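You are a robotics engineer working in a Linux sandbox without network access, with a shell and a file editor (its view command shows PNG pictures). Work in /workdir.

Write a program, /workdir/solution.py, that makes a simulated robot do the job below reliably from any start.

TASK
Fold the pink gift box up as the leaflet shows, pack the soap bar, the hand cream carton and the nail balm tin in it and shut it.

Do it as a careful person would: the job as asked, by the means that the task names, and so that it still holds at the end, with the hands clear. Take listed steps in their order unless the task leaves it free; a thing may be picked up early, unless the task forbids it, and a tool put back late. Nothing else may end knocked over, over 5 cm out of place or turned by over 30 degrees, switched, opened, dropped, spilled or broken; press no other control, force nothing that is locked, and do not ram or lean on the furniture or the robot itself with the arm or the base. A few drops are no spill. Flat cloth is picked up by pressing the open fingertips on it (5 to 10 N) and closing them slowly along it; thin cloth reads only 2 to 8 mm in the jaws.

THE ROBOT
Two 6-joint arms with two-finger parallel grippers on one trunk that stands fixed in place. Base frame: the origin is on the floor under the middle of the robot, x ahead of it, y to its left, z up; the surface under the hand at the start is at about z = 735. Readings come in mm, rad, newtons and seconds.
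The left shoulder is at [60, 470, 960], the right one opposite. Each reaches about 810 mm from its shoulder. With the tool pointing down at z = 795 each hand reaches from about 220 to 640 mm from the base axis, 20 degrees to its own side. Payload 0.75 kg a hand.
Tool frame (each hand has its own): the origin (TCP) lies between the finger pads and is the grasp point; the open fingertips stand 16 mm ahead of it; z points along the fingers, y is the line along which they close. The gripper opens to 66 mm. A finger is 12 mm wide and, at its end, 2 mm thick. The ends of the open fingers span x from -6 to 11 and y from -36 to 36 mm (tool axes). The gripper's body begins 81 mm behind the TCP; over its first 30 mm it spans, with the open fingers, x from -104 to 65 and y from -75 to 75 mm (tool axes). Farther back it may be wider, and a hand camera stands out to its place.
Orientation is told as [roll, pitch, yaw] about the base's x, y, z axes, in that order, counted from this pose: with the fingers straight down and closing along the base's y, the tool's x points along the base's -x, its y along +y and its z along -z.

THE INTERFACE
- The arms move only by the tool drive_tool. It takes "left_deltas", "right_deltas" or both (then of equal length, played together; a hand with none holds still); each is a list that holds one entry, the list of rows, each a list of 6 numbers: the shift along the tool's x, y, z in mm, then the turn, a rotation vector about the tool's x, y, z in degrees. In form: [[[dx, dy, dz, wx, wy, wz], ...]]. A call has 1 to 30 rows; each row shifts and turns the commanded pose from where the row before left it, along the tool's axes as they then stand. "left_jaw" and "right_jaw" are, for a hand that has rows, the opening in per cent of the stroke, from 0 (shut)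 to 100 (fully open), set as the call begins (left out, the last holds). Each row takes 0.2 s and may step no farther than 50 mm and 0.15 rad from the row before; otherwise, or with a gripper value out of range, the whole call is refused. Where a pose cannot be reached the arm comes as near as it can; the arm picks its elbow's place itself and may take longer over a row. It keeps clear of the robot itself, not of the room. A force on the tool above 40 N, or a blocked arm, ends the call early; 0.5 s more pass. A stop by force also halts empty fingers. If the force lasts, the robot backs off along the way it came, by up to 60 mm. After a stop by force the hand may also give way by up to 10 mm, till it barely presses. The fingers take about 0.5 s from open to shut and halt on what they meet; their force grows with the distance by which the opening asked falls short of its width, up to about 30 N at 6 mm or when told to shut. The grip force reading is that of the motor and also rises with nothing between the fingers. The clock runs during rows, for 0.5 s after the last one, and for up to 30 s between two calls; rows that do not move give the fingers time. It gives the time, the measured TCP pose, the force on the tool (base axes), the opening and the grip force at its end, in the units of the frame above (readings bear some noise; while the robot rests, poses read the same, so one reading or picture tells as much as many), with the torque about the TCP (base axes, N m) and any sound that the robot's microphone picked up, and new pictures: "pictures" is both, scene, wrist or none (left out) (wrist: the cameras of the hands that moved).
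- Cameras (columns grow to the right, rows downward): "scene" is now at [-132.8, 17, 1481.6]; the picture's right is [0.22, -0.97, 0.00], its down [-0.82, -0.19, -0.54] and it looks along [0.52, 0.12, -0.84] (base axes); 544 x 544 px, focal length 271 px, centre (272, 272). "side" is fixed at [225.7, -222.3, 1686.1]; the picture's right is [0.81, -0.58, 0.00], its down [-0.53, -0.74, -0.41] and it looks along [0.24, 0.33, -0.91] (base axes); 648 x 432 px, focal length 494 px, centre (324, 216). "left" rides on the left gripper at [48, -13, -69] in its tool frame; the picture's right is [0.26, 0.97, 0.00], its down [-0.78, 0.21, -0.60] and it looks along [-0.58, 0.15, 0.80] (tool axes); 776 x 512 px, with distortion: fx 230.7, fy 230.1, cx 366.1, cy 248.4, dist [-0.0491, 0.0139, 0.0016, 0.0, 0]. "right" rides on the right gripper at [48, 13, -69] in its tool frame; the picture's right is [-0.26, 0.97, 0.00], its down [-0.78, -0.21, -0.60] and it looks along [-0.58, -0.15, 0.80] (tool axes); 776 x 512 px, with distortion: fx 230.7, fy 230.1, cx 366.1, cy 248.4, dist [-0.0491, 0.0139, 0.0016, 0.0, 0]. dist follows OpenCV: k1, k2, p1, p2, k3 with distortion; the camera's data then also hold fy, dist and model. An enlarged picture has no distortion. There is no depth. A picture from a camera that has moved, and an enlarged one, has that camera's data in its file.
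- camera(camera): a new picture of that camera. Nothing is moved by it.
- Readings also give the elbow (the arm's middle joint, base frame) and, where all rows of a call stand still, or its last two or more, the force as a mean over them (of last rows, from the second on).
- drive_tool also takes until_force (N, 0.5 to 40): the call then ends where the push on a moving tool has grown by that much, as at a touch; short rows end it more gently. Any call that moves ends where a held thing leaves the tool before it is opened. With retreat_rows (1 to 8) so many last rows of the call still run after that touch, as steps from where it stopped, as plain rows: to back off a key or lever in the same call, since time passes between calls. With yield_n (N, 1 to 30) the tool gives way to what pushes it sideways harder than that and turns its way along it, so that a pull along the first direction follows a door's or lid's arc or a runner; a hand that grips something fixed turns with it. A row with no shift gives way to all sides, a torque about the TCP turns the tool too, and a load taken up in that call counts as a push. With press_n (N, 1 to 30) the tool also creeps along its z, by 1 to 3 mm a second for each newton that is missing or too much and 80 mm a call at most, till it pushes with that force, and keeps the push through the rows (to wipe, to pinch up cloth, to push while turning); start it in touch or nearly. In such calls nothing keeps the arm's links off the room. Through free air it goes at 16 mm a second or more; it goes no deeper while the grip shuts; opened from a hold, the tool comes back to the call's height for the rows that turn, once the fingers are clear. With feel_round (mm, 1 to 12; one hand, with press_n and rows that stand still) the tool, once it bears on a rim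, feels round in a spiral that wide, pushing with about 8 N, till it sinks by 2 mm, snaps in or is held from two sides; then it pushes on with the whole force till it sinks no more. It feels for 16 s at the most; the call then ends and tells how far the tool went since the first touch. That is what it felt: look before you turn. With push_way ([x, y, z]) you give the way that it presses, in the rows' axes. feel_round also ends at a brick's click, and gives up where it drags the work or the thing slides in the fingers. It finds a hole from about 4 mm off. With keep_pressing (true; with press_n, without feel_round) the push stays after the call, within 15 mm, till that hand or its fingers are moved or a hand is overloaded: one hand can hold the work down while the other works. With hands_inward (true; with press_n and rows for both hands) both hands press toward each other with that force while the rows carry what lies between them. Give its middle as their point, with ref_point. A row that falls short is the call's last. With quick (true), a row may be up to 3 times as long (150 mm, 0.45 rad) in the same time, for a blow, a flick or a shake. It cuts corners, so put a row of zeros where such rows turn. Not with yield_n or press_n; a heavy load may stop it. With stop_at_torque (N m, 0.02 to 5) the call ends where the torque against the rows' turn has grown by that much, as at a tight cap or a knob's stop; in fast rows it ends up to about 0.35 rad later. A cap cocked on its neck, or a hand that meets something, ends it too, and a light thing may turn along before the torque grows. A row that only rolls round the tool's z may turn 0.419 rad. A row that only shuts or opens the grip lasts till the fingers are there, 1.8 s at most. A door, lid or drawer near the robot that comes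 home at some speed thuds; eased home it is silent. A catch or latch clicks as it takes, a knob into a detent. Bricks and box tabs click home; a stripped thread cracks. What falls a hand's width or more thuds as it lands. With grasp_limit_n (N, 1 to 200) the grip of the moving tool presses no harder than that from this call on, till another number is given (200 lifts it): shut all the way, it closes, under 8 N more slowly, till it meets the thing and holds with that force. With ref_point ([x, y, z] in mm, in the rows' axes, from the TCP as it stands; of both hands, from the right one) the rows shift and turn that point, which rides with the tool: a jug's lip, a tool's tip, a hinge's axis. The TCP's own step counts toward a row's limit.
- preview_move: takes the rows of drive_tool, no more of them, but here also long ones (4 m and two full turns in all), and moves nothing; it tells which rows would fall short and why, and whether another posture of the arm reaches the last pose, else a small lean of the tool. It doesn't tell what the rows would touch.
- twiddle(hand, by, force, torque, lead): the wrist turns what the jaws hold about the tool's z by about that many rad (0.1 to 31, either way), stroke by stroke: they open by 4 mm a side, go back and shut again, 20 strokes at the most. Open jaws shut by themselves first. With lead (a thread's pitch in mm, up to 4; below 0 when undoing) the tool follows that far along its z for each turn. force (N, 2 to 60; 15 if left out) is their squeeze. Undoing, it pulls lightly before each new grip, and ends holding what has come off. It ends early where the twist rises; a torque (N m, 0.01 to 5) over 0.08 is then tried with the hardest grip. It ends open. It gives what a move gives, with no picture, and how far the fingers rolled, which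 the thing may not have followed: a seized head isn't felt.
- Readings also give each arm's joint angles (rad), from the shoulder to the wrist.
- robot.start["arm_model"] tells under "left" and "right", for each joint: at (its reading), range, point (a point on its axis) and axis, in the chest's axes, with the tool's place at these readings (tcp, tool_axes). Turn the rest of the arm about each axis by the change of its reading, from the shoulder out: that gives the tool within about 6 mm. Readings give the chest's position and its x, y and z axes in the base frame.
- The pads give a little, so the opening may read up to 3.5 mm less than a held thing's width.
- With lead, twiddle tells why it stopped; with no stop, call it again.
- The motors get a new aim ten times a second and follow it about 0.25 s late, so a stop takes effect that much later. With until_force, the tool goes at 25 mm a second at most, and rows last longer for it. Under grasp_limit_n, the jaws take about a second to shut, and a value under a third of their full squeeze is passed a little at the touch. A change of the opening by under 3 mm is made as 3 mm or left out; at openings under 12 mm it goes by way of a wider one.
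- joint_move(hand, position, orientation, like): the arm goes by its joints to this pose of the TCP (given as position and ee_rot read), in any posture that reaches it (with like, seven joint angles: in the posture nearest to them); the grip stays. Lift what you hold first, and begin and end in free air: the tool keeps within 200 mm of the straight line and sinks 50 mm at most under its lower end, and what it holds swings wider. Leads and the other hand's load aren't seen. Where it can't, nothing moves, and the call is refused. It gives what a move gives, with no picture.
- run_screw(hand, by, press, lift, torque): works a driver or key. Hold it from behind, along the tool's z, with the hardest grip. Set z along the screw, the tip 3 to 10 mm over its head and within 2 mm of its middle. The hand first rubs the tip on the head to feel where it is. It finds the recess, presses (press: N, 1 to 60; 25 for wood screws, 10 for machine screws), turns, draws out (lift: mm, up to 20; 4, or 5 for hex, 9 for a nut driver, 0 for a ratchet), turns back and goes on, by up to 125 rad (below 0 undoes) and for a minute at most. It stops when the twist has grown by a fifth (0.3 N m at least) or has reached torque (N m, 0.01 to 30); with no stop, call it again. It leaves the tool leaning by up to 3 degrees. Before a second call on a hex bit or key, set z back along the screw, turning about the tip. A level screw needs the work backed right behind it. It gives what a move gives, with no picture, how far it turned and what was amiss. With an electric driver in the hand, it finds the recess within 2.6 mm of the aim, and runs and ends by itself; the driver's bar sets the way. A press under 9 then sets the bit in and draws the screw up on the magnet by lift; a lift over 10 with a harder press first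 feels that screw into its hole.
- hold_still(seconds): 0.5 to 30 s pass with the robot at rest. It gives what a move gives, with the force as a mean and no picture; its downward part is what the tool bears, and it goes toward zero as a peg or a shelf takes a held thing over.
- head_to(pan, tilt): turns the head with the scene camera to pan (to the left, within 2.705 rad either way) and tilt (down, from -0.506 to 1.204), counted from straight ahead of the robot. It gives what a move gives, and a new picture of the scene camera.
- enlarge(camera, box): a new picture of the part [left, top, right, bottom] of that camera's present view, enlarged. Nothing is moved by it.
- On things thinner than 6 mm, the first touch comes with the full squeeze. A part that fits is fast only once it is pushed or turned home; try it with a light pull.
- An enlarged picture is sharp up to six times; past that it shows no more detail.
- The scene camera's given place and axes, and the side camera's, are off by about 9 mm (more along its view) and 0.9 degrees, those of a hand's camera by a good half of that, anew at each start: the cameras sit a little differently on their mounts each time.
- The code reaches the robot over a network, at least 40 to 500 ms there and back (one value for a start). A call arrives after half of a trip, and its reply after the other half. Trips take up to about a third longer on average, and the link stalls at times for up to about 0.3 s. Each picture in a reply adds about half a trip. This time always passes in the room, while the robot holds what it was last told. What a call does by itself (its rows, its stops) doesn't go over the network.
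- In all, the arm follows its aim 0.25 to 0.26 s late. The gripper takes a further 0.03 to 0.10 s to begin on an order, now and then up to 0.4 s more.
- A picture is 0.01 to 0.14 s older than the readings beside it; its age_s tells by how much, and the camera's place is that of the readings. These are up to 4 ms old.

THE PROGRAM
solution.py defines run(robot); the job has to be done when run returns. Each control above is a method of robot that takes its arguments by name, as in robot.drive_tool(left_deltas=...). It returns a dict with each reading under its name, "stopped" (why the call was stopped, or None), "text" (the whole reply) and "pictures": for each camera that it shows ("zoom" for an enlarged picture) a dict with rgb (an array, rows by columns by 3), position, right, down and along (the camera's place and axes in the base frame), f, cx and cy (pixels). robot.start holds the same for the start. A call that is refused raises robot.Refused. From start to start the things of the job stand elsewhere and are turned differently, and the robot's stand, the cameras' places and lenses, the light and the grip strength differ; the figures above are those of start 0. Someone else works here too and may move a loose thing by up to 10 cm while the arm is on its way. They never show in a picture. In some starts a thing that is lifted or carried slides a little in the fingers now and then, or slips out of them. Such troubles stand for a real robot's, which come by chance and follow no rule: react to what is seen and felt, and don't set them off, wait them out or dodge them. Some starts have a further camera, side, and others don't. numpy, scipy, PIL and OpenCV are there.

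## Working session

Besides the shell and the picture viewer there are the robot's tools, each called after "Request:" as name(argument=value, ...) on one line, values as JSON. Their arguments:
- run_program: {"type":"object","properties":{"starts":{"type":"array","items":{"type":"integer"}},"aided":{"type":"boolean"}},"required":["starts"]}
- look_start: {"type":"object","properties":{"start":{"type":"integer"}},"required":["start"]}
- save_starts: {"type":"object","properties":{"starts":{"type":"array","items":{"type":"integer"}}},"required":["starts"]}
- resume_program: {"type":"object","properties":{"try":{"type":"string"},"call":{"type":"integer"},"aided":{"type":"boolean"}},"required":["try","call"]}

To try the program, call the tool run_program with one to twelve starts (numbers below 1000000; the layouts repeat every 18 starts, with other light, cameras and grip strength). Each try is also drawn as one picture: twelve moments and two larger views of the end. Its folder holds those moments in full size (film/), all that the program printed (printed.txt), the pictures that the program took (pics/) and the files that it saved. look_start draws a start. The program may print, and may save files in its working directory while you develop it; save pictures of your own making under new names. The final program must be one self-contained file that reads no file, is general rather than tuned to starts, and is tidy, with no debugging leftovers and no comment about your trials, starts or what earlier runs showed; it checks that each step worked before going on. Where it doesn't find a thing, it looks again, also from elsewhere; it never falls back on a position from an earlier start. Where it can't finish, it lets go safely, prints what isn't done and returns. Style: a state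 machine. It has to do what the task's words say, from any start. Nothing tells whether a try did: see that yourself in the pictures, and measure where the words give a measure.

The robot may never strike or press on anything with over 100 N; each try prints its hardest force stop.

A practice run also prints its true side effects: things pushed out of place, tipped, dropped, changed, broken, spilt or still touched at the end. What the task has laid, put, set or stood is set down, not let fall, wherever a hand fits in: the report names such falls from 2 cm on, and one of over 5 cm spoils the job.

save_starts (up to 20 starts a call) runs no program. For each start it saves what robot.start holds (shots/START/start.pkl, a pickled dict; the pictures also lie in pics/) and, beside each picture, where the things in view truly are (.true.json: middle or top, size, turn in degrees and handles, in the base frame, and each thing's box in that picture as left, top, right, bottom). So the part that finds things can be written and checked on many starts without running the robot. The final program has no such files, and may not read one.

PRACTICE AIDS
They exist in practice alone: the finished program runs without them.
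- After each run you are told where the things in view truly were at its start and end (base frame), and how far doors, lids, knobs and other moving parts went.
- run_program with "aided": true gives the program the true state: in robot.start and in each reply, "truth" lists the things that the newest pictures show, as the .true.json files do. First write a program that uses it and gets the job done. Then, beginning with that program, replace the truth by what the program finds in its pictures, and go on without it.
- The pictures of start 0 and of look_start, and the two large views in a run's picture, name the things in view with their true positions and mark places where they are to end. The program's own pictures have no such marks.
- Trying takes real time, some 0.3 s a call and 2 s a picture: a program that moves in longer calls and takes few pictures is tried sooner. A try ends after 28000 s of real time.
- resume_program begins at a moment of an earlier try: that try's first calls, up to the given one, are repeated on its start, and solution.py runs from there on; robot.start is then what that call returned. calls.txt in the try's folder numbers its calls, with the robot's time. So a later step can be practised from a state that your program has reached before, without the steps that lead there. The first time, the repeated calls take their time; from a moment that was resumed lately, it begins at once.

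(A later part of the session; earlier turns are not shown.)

Request:
run_program(starts=[5], aided=true)

```text
start 5: the program ran to its end; ended at 101 s after 46 calls; force stops 0; side effects: gift box is still touched; picture: runs/009_start5/film.png
truly, at the start (base frame, mm): pink gift box middle [344.0, 34.0, 736.0], turned -71.0 degrees; soap bar middle [568.0, -235.0, 749.0], turned 152.0 degrees; pink gift box inside top [345.0, 34.0, 737.0], turned -71.0 degrees; hand cream carton middle [470.0, -223.0, 749.0], turned -126.0 degrees; nail balm tin middle [517.0, -309.0, 748.0], turned 146.0 degrees; gift goods tray middle [513.0, -252.0, 739.0], turned 146.0 degrees; pink gift box back wall middle [425.0, 62.0, 736.0], turned to -0.0 degrees (shut 90.0, open 0.0); pink gift box front wall middle [263.0, 6.0, 736.0], turned to -0.0 degrees (shut 90.0, open 0.0); pink gift box left side middle [307.0, 140.0, 736.0], turned to -0.0 degrees (shut 90.0, open 0.0); pink gift box wall top middle [236.0, -4.0, 736.0], turned to -0.0 degrees (shut 90.0, open 0.0); pink gift box left back ear middle [387.0, 167.0, 736.0], turned to 0.0 degrees (shut 90.0, open 0.0); pink gift box right side middle [380.0, -72.0, 736.0], turned to -0.0 degrees (shut 90.0, open 0.0); pink gift box left front ear middle [225.0, 111.0, 736.0], turned to -0.0 degrees (shut 90.0, open 0.0); pink gift box right back ear middle [460.0, -44.0, 736.0], turned to 0.0 degrees (shut 90.0, open 0.0); pink gift box inner wall middle [209.0, -13.0, 736.0], turned to -0.0 degrees (shut 90.0, open 0.0); pink gift box right front ear middle [298.0, -100.0, 736.0], turned to -0.0 degrees (shut 90.0, open 0.0)
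truly, at the end (base frame, mm): pink gift box middle [345.0, 35.0, 736.0], turned -71.0 degrees; soap bar middle [568.0, -235.0, 749.0], turned 152.0 degrees; pink gift box inside top [346.0, 36.0, 737.0], turned -71.0 degrees; hand cream carton middle [470.0, -223.0, 749.0], turned -126.0 degrees; nail balm tin middle [517.0, -309.0, 748.0], turned 146.0 degrees; pink gift box left side middle [308.0, 141.0, 736.0], turned to 0.0 degrees (shut 90.0, open 0.0); pink gift box right side middle [381.0, -71.0, 736.0], turned to 0.0 degrees (shut 90.0, open 0.0); pink gift box left back ear middle [388.0, 168.0, 736.0], turned to 0.0 degrees (shut 90.0, open 0.0); pink gift box left front ear middle [226.0, 112.0, 736.0], turned to 0.0 degrees (shut 90.0, open 0.0); pink gift box front wall middle [264.0, 7.0, 736.0], turned to 0.0 degrees (shut 90.0, open 0.0); pink gift box back wall middle [426.0, 63.0, 736.0], turned to 0.0 degrees (shut 90.0, open 0.0); pink gift box right front ear middle [299.0, -99.0, 736.0], turned to 0.0 degrees (shut 90.0, open 0.0); pink gift box right back ear middle [461.0, -43.0, 736.0], turned to 0.0 degrees (shut 90.0, open 0.0); pink gift box wall top middle [237.0, -2.0, 736.0], turned to -0.0 degrees (shut 90.0, open 0.0); pink gift box inner wall middle [210.0, -11.0, 736.0], turned to -0.0 degrees (shut 90.0, open 0.0); pink gift box lid middle [503.0, 90.0, 736.0], turned to -0.0 degrees (shut 90.0, open 0.0)
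truly, parts that move: pink gift box back wall turns from 90 (shut) to 0 (open) degrees: -0 at the start, -0 to -0 on the way, 0 at the end; pink gift box front wall turns from 90 (shut) to 0 (open) degrees: -0 at the start, -0 to -0 on the way, 0 at the end; pink gift box left side turns from 90 (shut) to 0 (open) degrees: -0 at the start, -0 to -0 on the way, 0 at the end; pink gift box wall top turns from 90 (shut) to 0 (open) degrees: -0 at the start, -0 to -0 on the way, -0 at the end; pink gift box left back ear turns from 90 (shut) to 0 (open) degrees: 0 at the start, 0 to 0 on the way, 0 at the end; pink gift box right side turns from 90 (shut) to 0 (open) degrees: -0 at the start, -0 to -0 on the way, 0 at the end; pink gift box left front ear turns from 90 (shut) to 0 (open) degrees: -0 at the start, -0 to -0 on the way, 0 at the end; pink gift box right back ear turns from 90 (shut) to 0 (open) degrees: 0 at the start, 0 to 0 on the way, 0 at the end
```

```bash
cd /workdir; R=$(ls -d runs/* | tail -1); ls $R; cat $R/out.txt; cat > sheet.py <<'E'
import sys,glob,cv2,numpy as np
# sheet.py pattern [cols] [slice] [width]
R=sorted(glob.glob('/workdir/runs/*'))[-1]
pat=sys.argv[1] if len(sys.argv)>1 else 'zoom'
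F=sorted(glob.glob(pat if '/' in pat else R+f'/pics/*{pat}.png')); cols=int(sys.argv[2]) if len(sys.argv)>2 else 3
if len(sys.argv)>3 and sys.argv[3]!='-': F=eval('F['+sys.argv[3]+']') if ':' in sys.argv[3] else [F[int(i)] for i in sys.argv[3].split(',')]
W=int(sys.argv[4]) if len(sys.argv)>4 else 1320//cols
ims=[]
for f in F:
    im=cv2.imread(f); im=cv2.resize(im,(W,int(W*im.shape[0]/im.shape[1])),interpolation=cv2.INTER_AREA); cv2.putText(im,f.split('/')[-1][:-4],(3,16),0,0.55,(255,0,0),2); ims.append(im)
H=max(i.shape[0] for i in ims); ims=[np.vstack([i,np.zeros((H-i.shape[0],W,3),np.uint8)]) for i in ims]
while len(ims)%cols: ims.append(ims[0]*0)
cv2.imwrite('/workdir/tmp/a.png',np.vstack([np.hstack(ims[i:i+cols]) for i in range(0,len(ims),cols)]))
E
python3 sheet.py zoom 3
```

```text
calls.txt
ck_cal_23.pkl
ck_held_31.pkl
film
film.png
out.txt
pics
printed.txt
solution.py
left 171 [-0.2 -6.4 -1. ] [0.] [ 0.4 13.8 -9.9  3.2 13.3 -0.9]
left 168 [-2.7  4.  -1.2] [1.2 0.6] [ 1.6 -3.7 -1.9  0.8  3.9  5.2]
left 137 [-0.4 -2.2 -1.1] [1.6 1.  0.6] [-1.2  6.5 -3.2 -1.7  3.  -3.7]
left 171 [ 0.7 -0.5 -0.1] [1.3 1.5 0.6 0.4] [-0.6 -0.8 -7.  -0.1  6.4  4.3]
left 141 [ 0.5 -0.6  0.1] [1.  1.9 0.6 0.4 1.2] [-0.8  5.9 -1.4  1.7  1.3 -3.3]
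left 159 [-0.6  0.9 -1. ] [1.3 1.9 0.7 0.4 1.2 0.7] [ 1.2 -0.9 -6.9 -8.1 10.4  4.5]
[ 0.5  0.4 -0.  -1.5 -0.9 -0.5 -0.2 -0.1  0.1 -0.5 -0.5 -0.1 -0.1 -0.4  0.3  0.5  0.2  0.6 -1.   0.1  1.  -0.1] [ 0.6  0.9  2.2  0.  -0.   0. ]
right 160 [  9.7 -10.4   5.5] [8.2] [  1.5  16.7   0.1 -13.7   1.4   8.1]
right 179 [ 6.2 -6.8 -2.7] [1.  0.8] [  0.3   6.5  -0.2 -11.6  11.6  -0.2]
skip right -10 90 120 None
right 157 [-1.6  4.   1.2] [0.9 1.4 1.2] [  0.4   9.2 -15.   -3.1   9.8  -7.4]
skip right 0 130 100 None
right 185 [-1.  -0.2 -0.7] [1.2 1.4 1.2 0.2] [ 1.8 -4.5 -4.1 -6.3  7.6  4.8]
[-0.4  0.4 -0.   1.5  0.9 -2.7  1.  -0.5  0.4  1.4  2.1 -0.1 -0.7 -0.4  0.1  0.6  0.7  0.7 -0.6 -0.2  0.1 -0.5] [ 0.3  1.2  3.9  0.  -0.  -0. ]
[ 1.   0.7  1.5  0.2  0.6 -1. ]
[ 1.9 -1.1 -1.9]
[ 1.4  0.4 -0.6]
[44.5 -0.1 11.6]
[44.8 -0.3  4.3] [-1.9 -3.2  6.1]
[44.6  1.9  4.6] [-2.7 -4.7 11.6]
held | ([344.0, 35.0, 736.0], -71.0, 0) {}
[-149.5    0.4   12.9]
table [-148.3    0.6    0.7] [-2.8  3.8  9.7]
-143 [-148.5    0.6    0.6] [-5.6  9.1 10. ]
-140 [-148.6    0.     0.5] [-7.6 12.  14.4]
-137 [-148.7    0.3    0.3] [-10.   16.4  19.2]
-134 [-148.3    0.4    0.5] [-11.9  19.2  23.5]
pushed | ([344.0, 35.0, 736.0], -71.0, 0) {}
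5 [-133.6    0.2    5.4] [ 0.   0.3 -1.8]
5 | ([344.0, 35.0, 736.0], -71.0, 0) {}
10 [-132.1    0.7   10.3] [-0.2  0.7 -1.2]
10 | ([345.0, 35.0, 736.0], -71.0, 0) {}
20 [-130.3    0.5   18.4] [-0.5  1.  -3.2]
20 | ([345.0, 35.0, 736.0], -71.0, 0) {}
30 [-127.7    0.5   27.2] [ 0.6 -0.1 -2.1]
30 | ([345.0, 35.0, 736.0], -71.0, 0) {}
```

View /workdir/tmp/a.png

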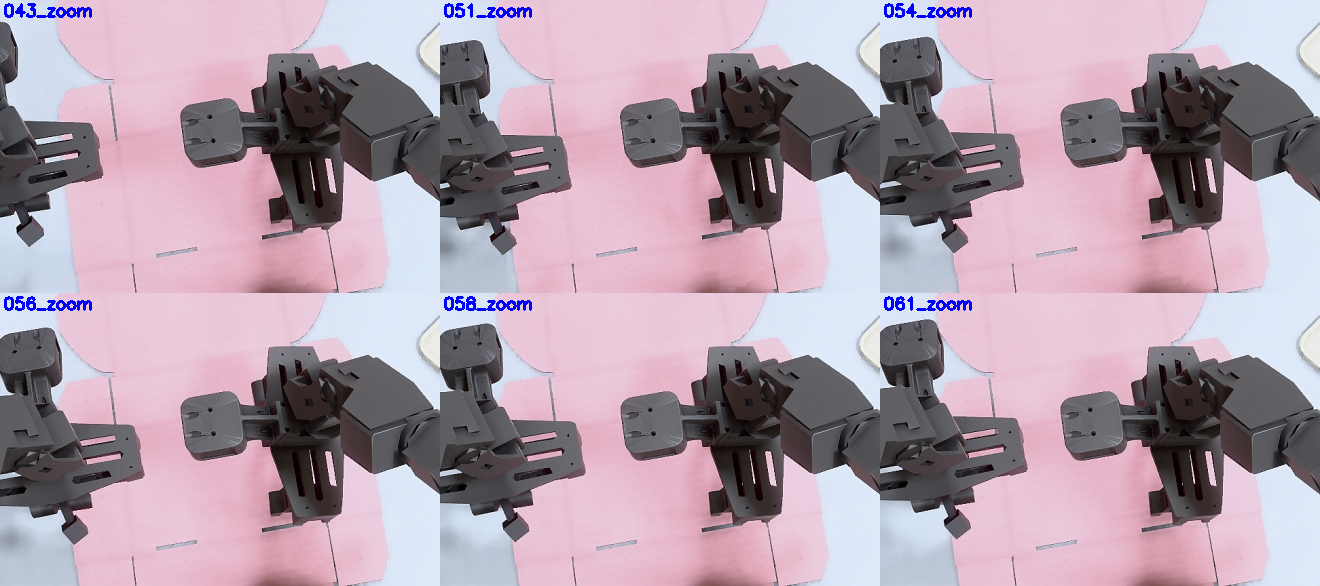

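```bash
cd /workdir && ls && ls src dev tmp runs && cat mk.sh && wc -l src/*.py dev/*.py && cat src/a_base.py src/b_arm.py
```

```text
__pycache__
dev
mk.sh
pics
runs
sheet.py
shots
solution.py
src
start0
tmp
dev:
devkit.py
e1.py
e2.py
e3.py
e4.py
e5.py
e6.py
e7.py
kin.py
lib0.py

runs:
002_start0
003_start0
004_start2
005_start2
005_start5
006_start0
007_start5
008_start2
008_start5
009_start5

src:
a_base.py
b_arm.py
c_motion.py
d_finger.py
e_box.py

tmp:
H.npy
a.png
an1.py
an2.py
an3.py
an4.py
an5.py
an6.py
an7.py
b.png
fing.py
flat.py
m0.png
m1.png
poses.npy
truth.py
views.pkl
viz.py
#!/bin/bash
# mk.sh experiment.py [checkpoint.pkl]
cat src/[a-e]_*.py dev/devkit.py $1 > solution.py
if [ -n "$2" ]; then python3 -c "
import base64,sys,re
f='$2'; n=re.search(r'_(\d+)\.pkl',f).group(1)
print('CK=',base64.b64encode(open(f,'rb').read())); print('CKN=',n); print(f,'call',n,file=sys.stderr)" >> solution.py; fi
python3 -m py_compile solution.py
  118 src/a_base.py
  121 src/b_arm.py
  114 src/c_motion.py
   53 src/d_finger.py
   90 src/e_box.py
   75 dev/devkit.py
   17 dev/e1.py
   16 dev/e2.py
   24 dev/e3.py
   21 dev/e4.py
   24 dev/e5.py
   20 dev/e6.py
   26 dev/e7.py
   34 dev/kin.py
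   51 dev/lib0.py
  804 total
import cv2
import numpy as np
from scipy.ndimage import map_coordinates
from scipy.optimize import least_squares
from scipy.spatial import ConvexHull
from scipy.spatial.transform import Rotation

TABLE = 735.0
SIDES = ("left", "right")
UP = np.array([0.0, 0.0, 1.0])
TOOL_DOWN = np.diag([-1.0, 1.0, -1.0])


class Trouble(Exception):
    """A step could not be done."""


def vec(*values):
    return np.array(values, float)


def unit(v):
    return np.asarray(v, float) / np.linalg.norm(v, axis=-1, keepdims=True)


def cross(a, b):
    return vec(a[1] * b[2] - a[2] * b[1], a[2] * b[0] - a[0] * b[2], a[0] * b[1] - a[1] * b[0])


def rot(w):
    return cv2.Rodrigues(np.array(w, float))[0]


def rotvec(R):
    s = 0.5 * vec(R[2, 1] - R[1, 2], R[0, 2] - R[2, 0], R[1, 0] - R[0, 1])
    sine, cosine = np.linalg.norm(s), 0.5 * (np.trace(R) - 1)
    if cosine < -0.9:
        return Rotation.from_matrix(R).as_rotvec()
    return s if sine < 1e-9 else s / sine * np.arctan2(sine, cosine)


def turn(axis, degrees):
    return rot(unit(axis) * np.radians(degrees))


def sind(degrees):
    return np.sin(np.radians(degrees))


def cosd(degrees):
    return np.cos(np.radians(degrees))


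class Pose:
    """A rigid placement: position p in mm and rotation R."""

    def __init__(self, p=(0, 0, 0), R=None):
        self.p = np.array(p, float)
        self.R = np.eye(3) if R is None else np.array(R, float)

    def __matmul__(self, other):
        return Pose(self.p + self.R @ other.p, self.R @ other.R)

    def __call__(self, points):
        return np.asarray(points, float) @ self.R.T + self.p

    def inv(self):
        return Pose(-self.R.T @ self.p, self.R.T)

    def shifted(self, shift):
        return Pose(self.p + shift, self.R)

    def nudged(self, twist):
        return Pose(self.p + twist[:3], rot(twist[3:]) @ self.R)

    def twist_to(self, other):
        return np.r_[other.p - self.p, rotvec(other.R @ self.R.T)]


class View:
    """A picture with its lens and its place (axes: right, down, along)."""

    def __init__(self, picture, pose=None):
        self.rgb = picture["rgb"]
        self.size = self.rgb.shape[1::-1]
        self.focal = vec(picture["f"], picture.get("fy", picture["f"]))
        self.centre = vec(picture["cx"], picture["cy"])
        self.dist = picture.get("dist")
        axes = np.c_[picture["right"], picture["down"], picture["along"]]
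        self.pose = pose or Pose(picture["position"], Rotation.from_matrix(axes).as_matrix())
        smooth = cv2.GaussianBlur(self.rgb.astype(np.float32), (0, 0), 0.8)
        self.smooth = smooth
        self.light = smooth.mean(2)
        self.pink = (smooth[..., 0] + smooth[..., 2] - 2 * smooth[..., 1]) / (3 * self.light + 30)

    def project(self, points, pose=None):
        pose = pose or self.pose
        local = (np.asarray(points, float) - pose.p) @ pose.R
        xy = local[..., :2] / np.maximum(local[..., 2:], 1.0)
        if self.dist is not None:
            k1, k2, p1, p2, _ = self.dist
            x, y = xy[..., 0], xy[..., 1]
            r2 = x * x + y * y
            gain = 1 + k1 * r2 + k2 * r2 * r2
            xy = np.stack([x * gain + 2 * p1 * x * y + p2 * (r2 + 2 * x * x),
                           y * gain + 2 * p2 * x * y + p1 * (r2 + 2 * y * y)], -1)
        return xy * self.focal + self.centre

    def shows(self, points, pose=None, margin=2):
        pose = pose or self.pose
        local = (np.asarray(points, float) - pose.p) @ pose.R
        uv = self.project(points, pose)
        ahead = np.linalg.norm(local, axis=-1) < 2.6 * local[..., 2]
        return ahead & (uv > margin).all(-1) & (uv < np.array(self.size) - margin).all(-1)

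    @staticmethod
    def sample(image, uv):
        return map_coordinates(image, [uv[..., 1] - 0.5, uv[..., 0] - 0.5], order=1, mode="nearest")


# ---------------------------------------------------------------- arms

TIP = vec(3.5, 0, 16)
WRIST = vec(0, 0, -100)
FULL_GAP = 66.0
JOINTS = [0, 1, 3, 4, 5, 6]
STIFFNESS = vec(250, 250, 230, 50, 120, 30) * 1000.0
FRICTION_LAG = vec(2.9, 13, 7, 2.5, 3.5, 2.3) / 1000.0
ERROR_SPREAD = np.r_[[0.03] * 6, [8.0] * 3, [0.006] * 3, [0.004] * 4, [0.6] * 3, [0.005] * 3]


class Arm:
    """Kinematics of one arm, the errors of its readings and the friction lag of its joints."""

    def __init__(self, side, start):
        model = start["arm_model"][side]
        chest = Pose(start["chest position"], np.array(start["chest axes"]).T)
        self.side = side
        self.sign = 1 if side == "left" else -1
        self.zero = np.array(model["at"])[JOINTS]
        self.limits = np.array(model["range"])[JOINTS]
        self.pivots = chest(np.array(model["point"])[JOINTS])
        self.axes = unit(np.array(model["axis"])[JOINTS] @ chest.R.T)
        self.tool = chest @ Pose(model["tcp"], Rotation.from_matrix(np.array(model["tool_axes"]).T).as_matrix())
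        self.errors = np.zeros(len(ERROR_SPREAD))
        self.mount = None
        self.sightings = []
        self.droop = np.zeros(6)
        self.jaw = FULL_GAP
        self.read(start)
        self.rebase(self.reading)

    def read(self, reply):
        self.q = np.array(reply[self.side + "_joint angles"])[JOINTS]
        R = Rotation.from_euler("xyz", reply[self.side + "_ee_rot"]).as_matrix() @ TOOL_DOWN
        self.reading = Pose(reply[self.side + "_position"], R)
        self.gap = reply[self.side + "_finger_gap"]
        self.force = np.array(reply[self.side + "_wrist_force"])

    def rebase(self, aim):
        """Takes note of the pose from which the next rows count."""
        self.aim = aim
        self.q_goal = self.q.copy()
        self.heading = np.zeros(6)
        self.push = np.zeros(3)

    def frames(self, q):
        R, t = np.eye(3), np.zeros(3)
        pivots, axes = np.empty((6, 3)), np.empty((6, 3))
        for i in range(6):
            pivots[i], axes[i] = R @ self.pivots[i] + t, R @ self.axes[i]
            step = rot(self.axes[i] * (q[i] - self.zero[i]))
            t = t + R @ (self.pivots[i] - step @ self.pivots[i])
            R = R @ step
        return Pose(t, R) @ self.tool, pivots, axes

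    def jacobian(self, q):
        pose, pivots, axes = self.frames(q)
        return pose, np.vstack([np.cross(axes, pose.p - pivots).T, axes.T])

    def true_pose(self, q=None, errors=None):
        """Where the tool is at these joint readings, after offsets, sag and the stand's shift."""
        q = self.q if q is None else q
        errors = self.errors if errors is None else errors
        _, pivots, axes = self.frames(q)
        weight_at = pivots[5] * 0.9 + 0.1 * self.frames(q)[0].p
        levers = np.cross(weight_at - pivots[1:5], -UP)
        sag = (levers * axes[1:5]).sum(1) / vec(150, 150, 50, 50)
        pose = self.frames(q + errors[:6] + np.r_[0, errors[12:16] * sag, 0])[0]
        stand = rot(errors[9:12])
        return Pose(self.pivots[1] + errors[6:9] + stand @ (pose.p - self.pivots[1]), stand @ pose.R)

    def camera_pose(self, q=None, errors=None):
        errors = self.errors if errors is None else errors
        return self.true_pose(q, errors) @ self.mount.nudged(errors[16:])

    def solve(self, goal, q, true=True):
        """Joint readings for a pose, and by how many mm they miss it."""
        weights = vec(1, 1, 1, 200, 200, 200)
        q = np.array(q, float)
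        for _ in range(40):
            pose, J = self.jacobian(q)
            miss = (self.true_pose(q) if true else pose).twist_to(goal) * weights
            if np.abs(miss).max() < 0.03:
                break
            J = J * weights[:, None]
            step = np.linalg.solve(J.T @ J + 4 * np.eye(6), J.T @ miss)
            q = np.clip(q + step * min(1, 0.4 / np.abs(step).max()), self.limits[:, 0], self.limits[:, 1])
        return q, np.linalg.norm(miss)

    def calibrate(self):
        """Fits the errors to the camera poses that were measured against the flat blank."""
        def misfit(x):
            errors = x * ERROR_SPREAD
            parts = [weight @ self.camera_pose(q, errors).twist_to(pose) for q, pose, weight in self.sightings]
            return np.concatenate(parts + [x])
        fit = least_squares(misfit, self.errors / ERROR_SPREAD, loss="soft_l1", f_scale=2.0, max_nfev=12)
        self.errors = fit.x * ERROR_SPREAD
        return np.sqrt((fit.fun[:-len(ERROR_SPREAD)].reshape(-1, 6) ** 2).mean(1))

    def aims(self, path, pushes):
        """Poses to command, which lead the path by the friction lag and press with the given forces."""
        aims = []
        for q, push in zip(path, pushes):
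            moving = np.abs(q - self.q_goal) > 0.0008
            self.heading = np.where(moving, np.sign(q - self.q_goal), self.heading)
            self.q_goal = np.where(moving, q, self.q_goal)
            pose, J = self.jacobian(q)
            lag = FRICTION_LAG * vec(1, 0.034 * np.linalg.norm((pose(WRIST) - self.pivots[1])[:2]) / 13, 1, 1, 1, 1)
            torque = J[:3].T @ push + J[3:].T @ cross(pose.R @ TIP, push)
            aims.append(self.frames(q + self.heading * lag + torque / STIFFNESS)[0].nudged(self.droop))
        self.q_goal, self.push = np.array(path[-1]), np.array(pushes[-1], float)
        return aims

    def learn_droop(self, gain):
        """After a free move: takes up a share of what the tool still misses."""
        miss = self.frames(self.q)[0].twist_to(self.frames(self.q_goal)[0])
        if np.linalg.norm(miss[:3]) < 20:
            self.droop += gain * miss * vec(1, 1, 1, 0.5, 0.5, 0.5)
```

```bash
cd /workdir && cat src/c_motion.py src/d_finger.py src/e_box.py
```

```text
# ---------------------------------------------------------------- motion

def tool_pose(point, R, at=TIP):
    """The tool pose that puts the tool's point `at` on `point`."""
    return Pose(np.asarray(point, float) - R @ at, R)


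class Motion:
    """Turns paths of true tool poses into the robot's rows."""

    def __init__(self, robot):
        self.robot = robot
        self.arms = {side: Arm(side, robot.start) for side in SIDES}
        self.reply = robot.start

    def note(self, reply):
        self.reply = reply
        for arm in self.arms.values():
            arm.read(reply)
        return reply

    def line(self, arm, poses, speed, q=None):
        """Joint readings along straight pieces through the poses, `speed` mm a row at the fingertips."""
        q = arm.q_goal if q is None else q
        here, path = arm.true_pose(q), []
        for goal in poses:
            start, end, w = here(TIP), goal(TIP), rotvec(goal.R @ here.R.T)
            count = int(max(1, np.ceil(np.linalg.norm(end - start) / speed), np.ceil(np.linalg.norm(w) * 200 / max(speed, 10))))
            for share in np.arange(1, count + 1) / count:
                q, miss = arm.solve(tool_pose(start + (end - start) * share, rot(w * share) @ here.R), q)
                if miss > 3:
                    raise Trouble(f"the {arm.side} hand can't reach {np.round(end)}")
                path.append(q)
            here = goal
        return path

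    def play(self, paths, pushes=None, jaws=None, rest=1, free=False, **options):
        """Runs joint paths of one or both arms together; pushes are forces in N, one or one a row."""
        pushes, jaws = pushes or {}, jaws or {}
        paths = {**{arm: [] for arm in jaws}, **paths}
        count = max(1, max(map(len, paths.values())), *(len(np.atleast_2d(p)) for p in pushes.values())) + rest
        aims = {}
        for arm, path in paths.items():
            path = list(path) + [path[-1] if len(path) else arm.q_goal] * (count - len(path))
            push = np.atleast_2d(pushes.get(arm, arm.push))
            aims[arm] = arm.aims(path, np.vstack([push, np.repeat(push[-1:], count - len(push), 0)]))
        rows = {arm: [] for arm in paths}
        for i in range(count):
            steps = {arm: arm.aim.twist_to(aims[arm][i]) for arm in paths}
            parts = 1 + int(max(max(np.linalg.norm(s[:3]) / 48, np.linalg.norm(s[3:]) / 0.145) for s in steps.values()))
            for arm, step in steps.items():
                for _ in range(parts):
                    back = arm.aim.R.T
                    rows[arm].append(np.r_[back @ step[:3] / parts, np.degrees(back @ step[3:]) / parts].tolist())
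                    arm.aim = arm.aim.nudged(step / parts)
        for first in range(0, len(next(iter(rows.values()))), 30):
            call = {arm.side + "_deltas": [rows[arm][first:first + 30]] for arm in paths}
            for arm, gap in jaws.items():
                call[arm.side + "_jaw"] = float(np.clip(100 * gap / FULL_GAP, 0, 100))
                arm.jaw = gap
            reply = self.note(self.robot.drive_tool(**call, **options))
            if reply["stopped"] or "out of reach" in reply["text"]:
                print("HALT", reply["stopped"], [l for l in reply["text"].split("\n") if "reach" in l])
                for arm in paths:
                    arm.rebase(arm.reading)
                return False
        for arm in paths:
            if free and not arm.push.any():
                arm.learn_droop(0.5)
        return True

    def move(self, arm, *poses, speed=20, push=None, jaw=None, rest=1, free=False, **options):
        path = self.line(arm, poses, speed)
        if free and path and speed > 8:
            last = path[-2] if len(path) > 1 else arm.q_goal
            path[-1:] = [last + (path[-1] - last) * share for share in (0.55, 0.85, 1.0)]
        return self.play({arm: path}, None if push is None else {arm: push}, None if jaw is None else {arm: jaw},
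                         rest, free, **options)

    def swing(self, goals, jaws=None):
        """Moves by the joints, which passes the wrist's awkward postures smoothly."""
        paths = {}
        for arm, q in goals.items():
            count = int(np.abs((q - arm.q_goal) * vec(1.6, 1.6, 1.3, 0.8, 0.8, 0.8)).max() / 0.075) + 3
            shares = 0.5 - 0.5 * np.cos(np.pi * np.arange(1, count + 1) / count)
            paths[arm] = [arm.q_goal + (q - arm.q_goal) * share for share in shares]
        return self.play(paths, {arm: np.zeros(3) for arm in goals}, jaws, free=True)

    def settle(self, arm, goal, within=1.2, tries=4):
        """Corrects a free hand until its fingertips read close to the goal."""
        q = arm.solve(goal, arm.q)[0]
        for _ in range(tries):
            if np.linalg.norm(arm.true_pose()(TIP) - goal(TIP)) < within:
                break
            arm.q_goal = arm.q.copy()
            self.play({arm: [(q + arm.q) / 2, q]}, free=True)
        return np.linalg.norm(arm.true_pose()(TIP) - goal(TIP))

    def posture(self, arm, goal):
        """Joint readings for a pose with the elbow up and the wrist bent down, or None."""
        reach = goal(vec(0, 0, -200)) - arm.pivots[1]
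        q = vec(0, 0.4, 1.6, 0, 1.0, 0)
        q[0] = -arm.sign * np.arctan2(reach[1], reach[0])
        roll = rotvec(arm.frames(q)[0].R.T @ rot(self.lean(arm.frames(q)[0].R[:, 2], goal.R[:, 2])).T @ goal.R)[2]
        q[5] = np.clip(roll * (arm.frames(q)[2][5] @ arm.frames(q)[0].R[:, 2]), -3.0, 3.0)
        q, miss = arm.solve(goal, q)
        return q if miss < 0.5 else None

    @staticmethod
    def lean(a, b):
        axis = cross(a, b)
        return axis / max(np.linalg.norm(axis), 1e-9) * np.arccos(np.clip(a @ b, -1, 1))


# ---------------------------------------------------------------- fingers in the hand cameras

def finger_corners(finger, gap=FULL_GAP, length=34.0):
    """Corners of the last `length` mm of a finger (+1 or -1) in the tool frame, the tip's four first."""
    tip = [(x, y, 0) for y in (-0.42, 1.29) for x in (-1.37, 8.33)]
    flare = [(-0.35, 0.095), (0.24, 0.095), (-0.377, 0.43), (0.206, 0.43)]
    root = [(x + dx * length, y + dy * length, -length) for (x, y, _), (dx, dy) in zip(tip, flare)]
    return (np.array(tip + root) + (0, gap / 2, 16)) * (1, finger, 1)


def steepest(profile, offsets):
    """Per row: the height and the interpolated place of the profile's peak."""
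    best = profile.argmax(1)
    rows, k = np.arange(len(best)), np.clip(best, 1, profile.shape[1] - 2)
    before, peak, after = profile[rows, k - 1], profile[rows, k], profile[rows, k + 1]
    fine = np.clip(0.5 * (before - after) / np.minimum(before - 2 * peak + after, -1e-9), -1, 1)
    return np.where(best == k, peak, 0), offsets[k] + fine * (offsets[1] - offsets[0])


def find_mount(picture, sign):
    """The hand camera's pose in the tool frame, from the outline of the open fingers."""
    along = unit(vec(-0.5778, 0.153 * sign, 0.8017))
    right = unit(cross(cross(along, vec(0.256 * sign, 0.9667, 0)), along))
    nominal = Pose((47.5, -12.6 * sign, -69.4), np.c_[right, cross(along, right), along])
    view, x = View(picture, nominal), np.zeros(6)
    for radius in (36, 24, 12, 6, 3, 3):
        pose, points, normals = nominal.nudged(x), [], []
        for corners in (finger_corners(1), finger_corners(-1)):
            uv = view.project(corners, pose)
            hull = ConvexHull(uv).vertices
            for a, b in zip(hull, np.roll(hull, -1)):
                length = np.linalg.norm(uv[b] - uv[a])
                if min(a, b) < 4 and length > 5:
                    for share in np.linspace(2 / length, 1 - 2 / length, int(min(12, length / 2.5))):
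                        points.append(corners[a] + (corners[b] - corners[a]) * share)
                        normals.append((uv[b] - uv[a])[::-1] * (1, -1) / length)
        points, normals = np.array(points), np.array(normals)
        offsets = np.arange(-radius - 3, radius + 3.1, 0.5)
        uv = view.project(points, pose)
        light = view.sample(view.light, uv[:, None] + offsets[:, None] * normals[:, None])
        rise, shift = steepest((light[:, 8:-4] - light[:, 4:-8]) * (light[:, :-12] < 100), offsets[6:-6])
        seen = rise > 20
        edges = uv + shift[:, None] * normals

        def misfit(x):
            across = ((view.project(points, nominal.nudged(x)) - edges) * normals).sum(1)
            return np.r_[across[seen], x[:3] / 10, x[3:] / 0.015]
        fit = least_squares(misfit, x, loss="soft_l1" if radius > 6 else "cauchy", f_scale=max(0.5, radius / 8),
                            x_scale=[1, 1, 1, 0.005, 0.005, 0.005])
        x = fit.x
    return nominal.nudged(x), (np.abs(fit.fun[:-6]) < 0.7).sum() / len(points)


# ---------------------------------------------------------------- the blank
# Box frame: origin on the table under the floor's middle, x to the right, y toward the lid.

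CARD = 1.5
HALF_X, HALF_Y, HEIGHT = 86.0, 59.5, 52.0


def both_halves(half):
    return half + [(-x, y) for x, y in reversed(half)]


def make_panels():
    """name: (parent, a point of the hinge, the hinge's axis, outline in the flat blank)."""
    panels = {
        "floor": (None, None, None, both_halves([(86, -59.5), (86, 59.5)])),
        "front": ("floor", (0, -59.5), (-1, 0), both_halves([(86, -111.5), (86, -59.5)])),
        "rim": ("front", (0, -111.5), (-1, 0), both_halves([(84.4, -116.2), (84.4, -111.5)])),
        "inner": ("rim", (0, -116.2), (-1, 0), both_halves([(31, -167.1), (33, -169.2), (63, -169.2), (65, -167.1),
                                                             (82, -167.1), (84.4, -116.2)])),
        "back": ("floor", (0, 59.5), (1, 0), both_halves([(86, 59.5), (86, 111.5)])),
        "lid": ("back", (0, 111.5), (1, 0), both_halves([(82.6, 111.5), (82.6, 224)])),
        "flap": ("lid", (0, 224), (1, 0), both_halves([(78.5, 224), (66.6, 269.3)])),
    }
    for side, s in (("left", -1), ("right", 1)):
        def mirrored(outline, sy=1):
            return [(s * x, sy * y) for x, y in outline][::s * sy]
        ear = [(88, 57.2), (137.2, 57.2), (137.3, 96.2), (127.3, 116.4), (88, 116.4)]
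        wing = [(82.6, 117.2), (92.5, 119.9), (100.4, 125.2), (107.6, 132.9), (115.9, 144.4), (127.6, 167.3),
                (127.6, 203), (82.6, 220.5)]
        wall = [(86, -57.2), (138.5, -57.2), (138.5, 57.2), (86, 57.2)]
        panels[side] = ("floor", (s * 86, 0), (0, -s), mirrored(wall))
        panels[side + " front ear"] = (side, (0, -57.2), (-1, 0), mirrored(ear, -1))
        panels[side + " back ear"] = (side, (0, 57.2), (1, 0), mirrored(ear))
        panels[side + " wing"] = ("lid", (s * 82.6, 0), (0, -s), mirrored(wing))
    return panels


PANELS = make_panels()
OUTLINE = np.array(both_halves([
    (31, -167.1), (33, -169.2), (63, -169.2), (65, -167.1), (82, -167.1), (84.4, -116.6), (88, -116.4),
    (127.3, -116.4), (137.3, -96.2), (137.2, -57), (138.5, -57), (138.5, 57), (137.2, 57), (137.3, 96.2),
    (127.3, 116.4), (88, 116.4), (82.6, 117.2), (92.5, 119.9), (100.4, 125.2), (107.6, 132.9), (115.9, 144.4),
    (127.6, 167.3), (127.6, 203), (82.6, 220.5), (78.5, 224), (66.6, 269.3)]))


def outline_samples(polygon, step=4.0):
    """Points along a counter-clockwise polygon, clear of its corners, with the edges' directions."""
    points, directions = [], []
    for a, b in zip(polygon, np.roll(polygon, -1, 0)):
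        length = np.linalg.norm(b - a)
        if length > 8:
            for share in np.linspace(2.5 / length, 1 - 2.5 / length, max(2, int(length / step))):
                points.append(a + (b - a) * share)
                directions.append((b - a) / length)
    return np.array(points), np.array(directions)


def box_pose(x, y, yaw):
    return Pose((x, y, TABLE), turn(UP, yaw))


def fit_flat(view, box, radii):
    """The camera's pose from the flat blank's outline: pose, weight matrix, number of edge points met."""
    flat, directions = outline_samples(OUTLINE)
    points = box(np.c_[flat, np.full(len(flat), CARD)])
    onward = points + np.c_[directions, np.zeros(len(flat))] @ box.R.T
    x = np.zeros(6)
    for radius in radii:
        pose = view.pose.nudged(x)
        uv = view.project(points, pose)
        normals = unit(view.project(onward, pose) - uv + 1e-9)[:, ::-1] * (-1, 1)
        offsets = np.arange(-radius - 4, radius + 4.1, 0.5)
        lines = uv[:, None] + offsets[:, None] * normals[:, None]
        pink, light = view.sample(view.pink, lines), view.sample(view.light, lines)
        drop = (pink[:, 4:-12] + pink[:, 6:-10] - pink[:, 10:-6] - pink[:, 12:-4]) / 2
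        drop[(light[:, 16:] < 80) | (light[:, :-16] < 80)] = 0
        strength, shift = steepest(drop, offsets[8:-8])
        seen = (strength > 0.025) & view.shows(points, pose, radius + 4)
        edges = uv + shift[:, None] * normals

        def misfit(x):
            across = ((view.project(points[seen], view.pose.nudged(x)) - edges[seen]) * normals[seen]).sum(1)
            return np.r_[across, x[:3] / 30, x[3:] / 0.1]
        fit = least_squares(misfit, x, loss="soft_l1" if radius > 6 else "cauchy", f_scale=max(0.5, radius / 8),
                            x_scale=[1, 1, 1, 0.005, 0.005, 0.005])
        x = fit.x
    spread = 0.25 * np.linalg.inv(fit.jac.T @ fit.jac) + np.diag([0.3] * 3 + [0.001] * 3) ** 2
    return view.pose.nudged(x), np.linalg.cholesky(np.linalg.inv(spread)).T, int((np.abs(fit.fun[:-6]) < 1).sum())
```

```bash
cd /workdir && cat dev/devkit.py dev/e7.py sheet.py; cat runs/009_start5/calls.txt | cut -c1-150
```

```text
import pickle
np.set_printoptions(suppress=True,linewidth=200,precision=1)
NAMES={'pink gift box left side':'left','pink gift box right side':'right','pink gift box front wall':'front','pink gift box wall top':'rim','pink gift box inner wall':'inner','pink gift box back wall':'back','pink gift box lid':'lid','pink gift box lid flap':'flap','pink gift box left lid wing':'left wing','pink gift box right lid wing':'right wing','pink gift box left front ear':'left front ear','pink gift box right front ear':'right front ear','pink gift box left back ear':'left back ear','pink gift box right back ear':'right back ear'}
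def true_box(reply):
    T={t['name']:t for t in reply.get('truth',[])}
    ang={NAMES[n]:t['now'] for n,t in T.items() if n in NAMES}
    b=T.get('pink gift box')
    return b,ang
def tool_R(box,yaw,lean_to=0,lean=0):
    "yaw 0: tool x toward box -y; fingers point toward box azimuth lean_to by lean"
    R=turn(vec(sind(lean_to),-cosd(lean_to),0),lean)@turn(UP,yaw+90)@TOOL_DOWN
    return box.R@R
def lens(p):
    v=View(p); v.rgb=v.smooth=v.light=v.pink=None; return v
class Count:
    def __init__(s,r,n=0): s._r=r; s.n=n; s.start=r.start; s.Refused=r.Refused
    def __getattr__(s,k):
        f=getattr(s._r,k)
        def g(**kw): s.n+=1; return f(**kw)
        return g
def _plain(o,memo):
    if isinstance(o,dict): return {'__d':[(_plain(k,memo),_plain(v,memo)) for k,v in o.items()]}
    if isinstance(o,(list,tuple)): return type(o)(_plain(v,memo) for v in o)
    if type(o).__name__ in globals() and hasattr(o,'__dict__') and not isinstance(o,np.ndarray):
        if id(o) in memo: return {'__r':id(o)}
        memo[id(o)]=1
        return {'__c':type(o).__name__,'id':id(o),'v':_plain({k:v for k,v in o.__dict__.items() if k not in('robot','reply','out','rgb','smooth','light','pink')},memo)}
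    return o
def _build(o,memo):
    if isinstance(o,dict):
        if '__d' in o: return {_build(k,memo):_build(v,memo) for k,v in o['__d']}
        if '__r' in o: return memo[o['__r']]
        x=memo[o['id']]=object.__new__(globals()[o['__c']]); x.__dict__.update(_build(o['v'],memo)); return x
    if isinstance(o,(list,tuple)): return type(o)(_build(v,memo) for v in o)
    return o
def resume(robot):
    import base64
    m=object.__new__(Dev); m.__dict__.update(_build(pickle.loads(base64.b64decode(CK)),{})); m.robot=Count(robot,CKN); m.reply=robot.start; m.out=open('out.txt','w'); return m
class Dev(Motion):
    def __init__(s,robot):
        super().__init__(Count(robot)); s.cams={k:lens(robot.start['pictures'][k]) for k in('scene','side')}; s.L=s.arms['left']; s.R=s.arms['right']; s.out=open('out.txt','w')
    def say(s,*a): print(*a,file=s.out); s.out.flush()
    def park_q(s,arm): return s.posture(arm,Pose((330,arm.sign*400,980),TOOL_DOWN))
    def calib(s):
        for arm in s.arms.values():
            arm.mount,q=find_mount(s.robot.start['pictures'][arm.side],arm.sign)
        b,_=true_box(s.robot.start); P=np.array(POSES); k=np.argmin(np.abs(P[:,:2]-b['centre'][:2]).sum(1))
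        s.box=box=box_pose(P[k,0],P[k,1],np.degrees(P[k,2]))
        s.swing({a:s.park_q(a) for a in s.arms.values()})
        for arm in s.arms.values():
            d=np.degrees(np.arctan2(*(box.p-arm.pivots[1])[1::-1]))-np.degrees(P[k,2])
            for (x,y,z),yaw,lt,ln in (((0,110,190),0,d,15 if arm.sign>0 else 35),((-arm.sign*30,70,110),-50*arm.sign,d,20),((arm.sign*10,90,120),50*arm.sign,d+60,25),((-arm.sign*50,60,110),0,d-60,25),((0,130,100),0,d,10),((60,40,130),20,d+30,30)):
                q=s.posture(arm,tool_pose(box((x,y,z)),tool_R(box,yaw,lt,ln)))
                if q is None or q[4]<0.25: s.say('skip',arm.side,x,y,z,q); continue
                s.swing({arm:q})
                v=View(s.robot.camera(camera=arm.side)['pictures'][arm.side],arm.camera_pose())
                pose,W,n=fit_flat(v,box,(30,20,12,6,3,3))
                arm.sightings.append((arm.q,pose,W)); e=arm.calibrate()
                s.say(arm.side,n,v.pose.twist_to(pose)[:3],e,(arm.q-q)*1000)
            s.swing({arm:s.park_q(arm)})
            s.say((arm.errors/ERROR_SPREAD),arm.droop)
    def dump(s,name):
        d={k:v for k,v in s.__dict__.items() if k not in('robot','reply','out')}
        open(f'ck_{name}_{s.robot.n}.pkl','wb').write(pickle.dumps(_plain(d,{})))
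    def shot(s,tag='',cam='side',w=200,at=(0,30,20)):
        c=s.cams[cam]; u=c.project(s.box(at)); k=c.focal[0]/np.linalg.norm(s.box(at)-c.pose.p); h=w*k*c.size[1]/c.size[0]; w=w*k
        u=np.clip(u,[w+1,h+1],np.array(c.size)-[w+1,h+1])
        r=s.robot.enlarge(camera=cam,box=[int(u[0]-w),int(u[1]-h),int(u[0]+w),int(u[1]+h)])
        b,ang=true_box(r)
        s.say(tag,'|',b and (b['centre'],b['yaw'],b['tilt']),{k:v for k,v in ang.items() if abs(v)>0.5})
        return r
    def tip(s,arm,at=TIP): return s.box.inv()(arm.true_pose()(at))
POSES=[[322.6542, 89.7177, -0.9133], [359.2501, 98.5343, -1.1374], [311.5915, 27.4133, -1.3888], [337.2598, 19.2706, -0.8961], [326.2471, 66.864, -0.9494], [343.6553, 33.2092, -1.2382], [333.7727, 70.3689, -0.9584], [329.5497, 217.1344, -0.5335], [326.5962, 226.9468, -0.966], [354.2162, 64.5819, -1.0117], [359.8326, -26.5564, -0.8777], [337.3098, 142.2777, -0.4513], [261.3836, 169.7177, -0.8503], [274.2034, 148.5849, -1.4049], [279.7234, -8.7714, -1.8111], [359.7877, 235.8676, -0.9612], [316.0995, 255.331, -1.1564], [334.6753, 166.4034, -0.8915]]
def run(robot):
    m=Dev(robot); m.calib(); box=m.box; L=m.L; R=m.R
    m.dump('cal')
    Q=tool_R(box,90,150,22)
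    m.swing({R:m.posture(R,tool_pose(box((45,0,50)),Q))},{R:66})
    m.say(R.q)
    for p in((45,0,25),(45,0,14)):
        g=tool_pose(box(p),Q); m.move(R,g,free=True); m.say(m.tip(R)-p)
    Q=tool_R(box,0,180,20)
    Q=tool_R(box,90,180,22)
    g=tool_pose(box((45,0,12)),Q); m.move(R,g,free=True); m.say(m.tip(R))
    m.move(R,tool_pose(box((45,0,3)),Q),speed=2); m.say(m.tip(R),R.force)
    m.move(R,push=np.linspace(R.push,(0,0,-6),3),rest=3); m.say(m.tip(R),R.force)
    Q=tool_R(box,0,0,0)
    m.swing({L:m.posture(L,tool_pose(box((-160,0,50)),Q))},{L:0})
    m.shot('held')
    m.dump('held')
    # vertical closed fingers: touch table, push edge, lift
    m.move(L,tool_pose(box((-150,0,12)),Q),free=True); m.say(m.tip(L))
    m.move(L,tool_pose(box((-150,0,-1)),Q),speed=2,rest=2); m.say('table',m.tip(L),L.force)
    z=m.tip(L)[2]
    for x in(-143,-140,-137,-134):
        m.move(L,tool_pose(box((x,0,z-1)),Q),speed=2); m.say(x,m.tip(L),L.force)
    m.shot('pushed')
    for a in(5,10,20,30):
        m.move(L,tool_pose(box((-86-48*cosd(a),0,z+52*sind(a))),Q),speed=2); m.say(a,m.tip(L),L.force); m.shot(a)
import sys,glob,cv2,numpy as np
# sheet.py pattern [cols] [slice] [width]
R=sorted(glob.glob('/workdir/runs/*'))[-1]
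pat=sys.argv[1] if len(sys.argv)>1 else 'zoom'
F=sorted(glob.glob(pat if '/' in pat else R+f'/pics/*{pat}.png')); cols=int(sys.argv[2]) if len(sys.argv)>2 else 3
if len(sys.argv)>3 and sys.argv[3]!='-': F=eval('F['+sys.argv[3]+']') if ':' in sys.argv[3] else [F[int(i)] for i in sys.argv[3].split(',')]
W=int(sys.argv[4]) if len(sys.argv)>4 else 1320//cols
ims=[]
for f in F:
    im=cv2.imread(f); im=cv2.resize(im,(W,int(W*im.shape[0]/im.shape[1])),interpolation=cv2.INTER_AREA); cv2.putText(im,f.split('/')[-1][:-4],(3,16),0,0.55,(255,0,0),2); ims.append(im)
H=max(i.shape[0] for i in ims); ims=[np.vstack([i,np.zeros((H-i.shape[0],W,3),np.uint8)]) for i in ims]
while len(ims)%cols: ims.append(ims[0]*0)
cv2.imwrite('/workdir/tmp/a.png',np.vstack([np.hstack(ims[i:i+cols]) for i in range(0,len(ims),cols)]))
1 5.3 s drive_tool
2 10.0 s drive_tool
3 10.2 s camera
4 13.9 s drive_tool
5 14.1 s camera
6 20.9 s drive_tool
7 21.0 s camera
8 26.5 s drive_tool
9 26.7 s camera
10 30.0 s drive_tool
11 30.1 s camera
12 34.0 s drive_tool
13 34.2 s camera
14 40.0 s drive_tool
15 45.5 s drive_tool
16 45.7 s camera
17 49.2 s drive_tool
18 49.3 s camera
19 54.0 s drive_tool
20 54.2 s camera
21 58.6 s drive_tool
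22 58.8 s camera
23 64.5 s drive_tool
24 69.8 s drive_tool
25 71.5 s drive_tool
26 73.1 s drive_tool
27 74.8 s drive_tool
28 76.7 s drive_tool
29 78.6 s drive_tool
30 82.7 s drive_tool
31 82.9 s enlarge
32 84.7 s drive_tool
33 87.2 s drive_tool
34 88.9 s drive_tool
35 90.2 s drive_tool
36 91.5 s drive_tool
37 92.8 s drive_tool
38 93.0 s enlarge
39 94.6 s drive_tool
40 94.8 s enlarge
41 96.4 s drive_tool
42 96.6 s enlarge
43 98.6 s drive_tool
44 98.8 s enlarge
45 100.8 s drive_tool
46 101.0 s enlarge
```

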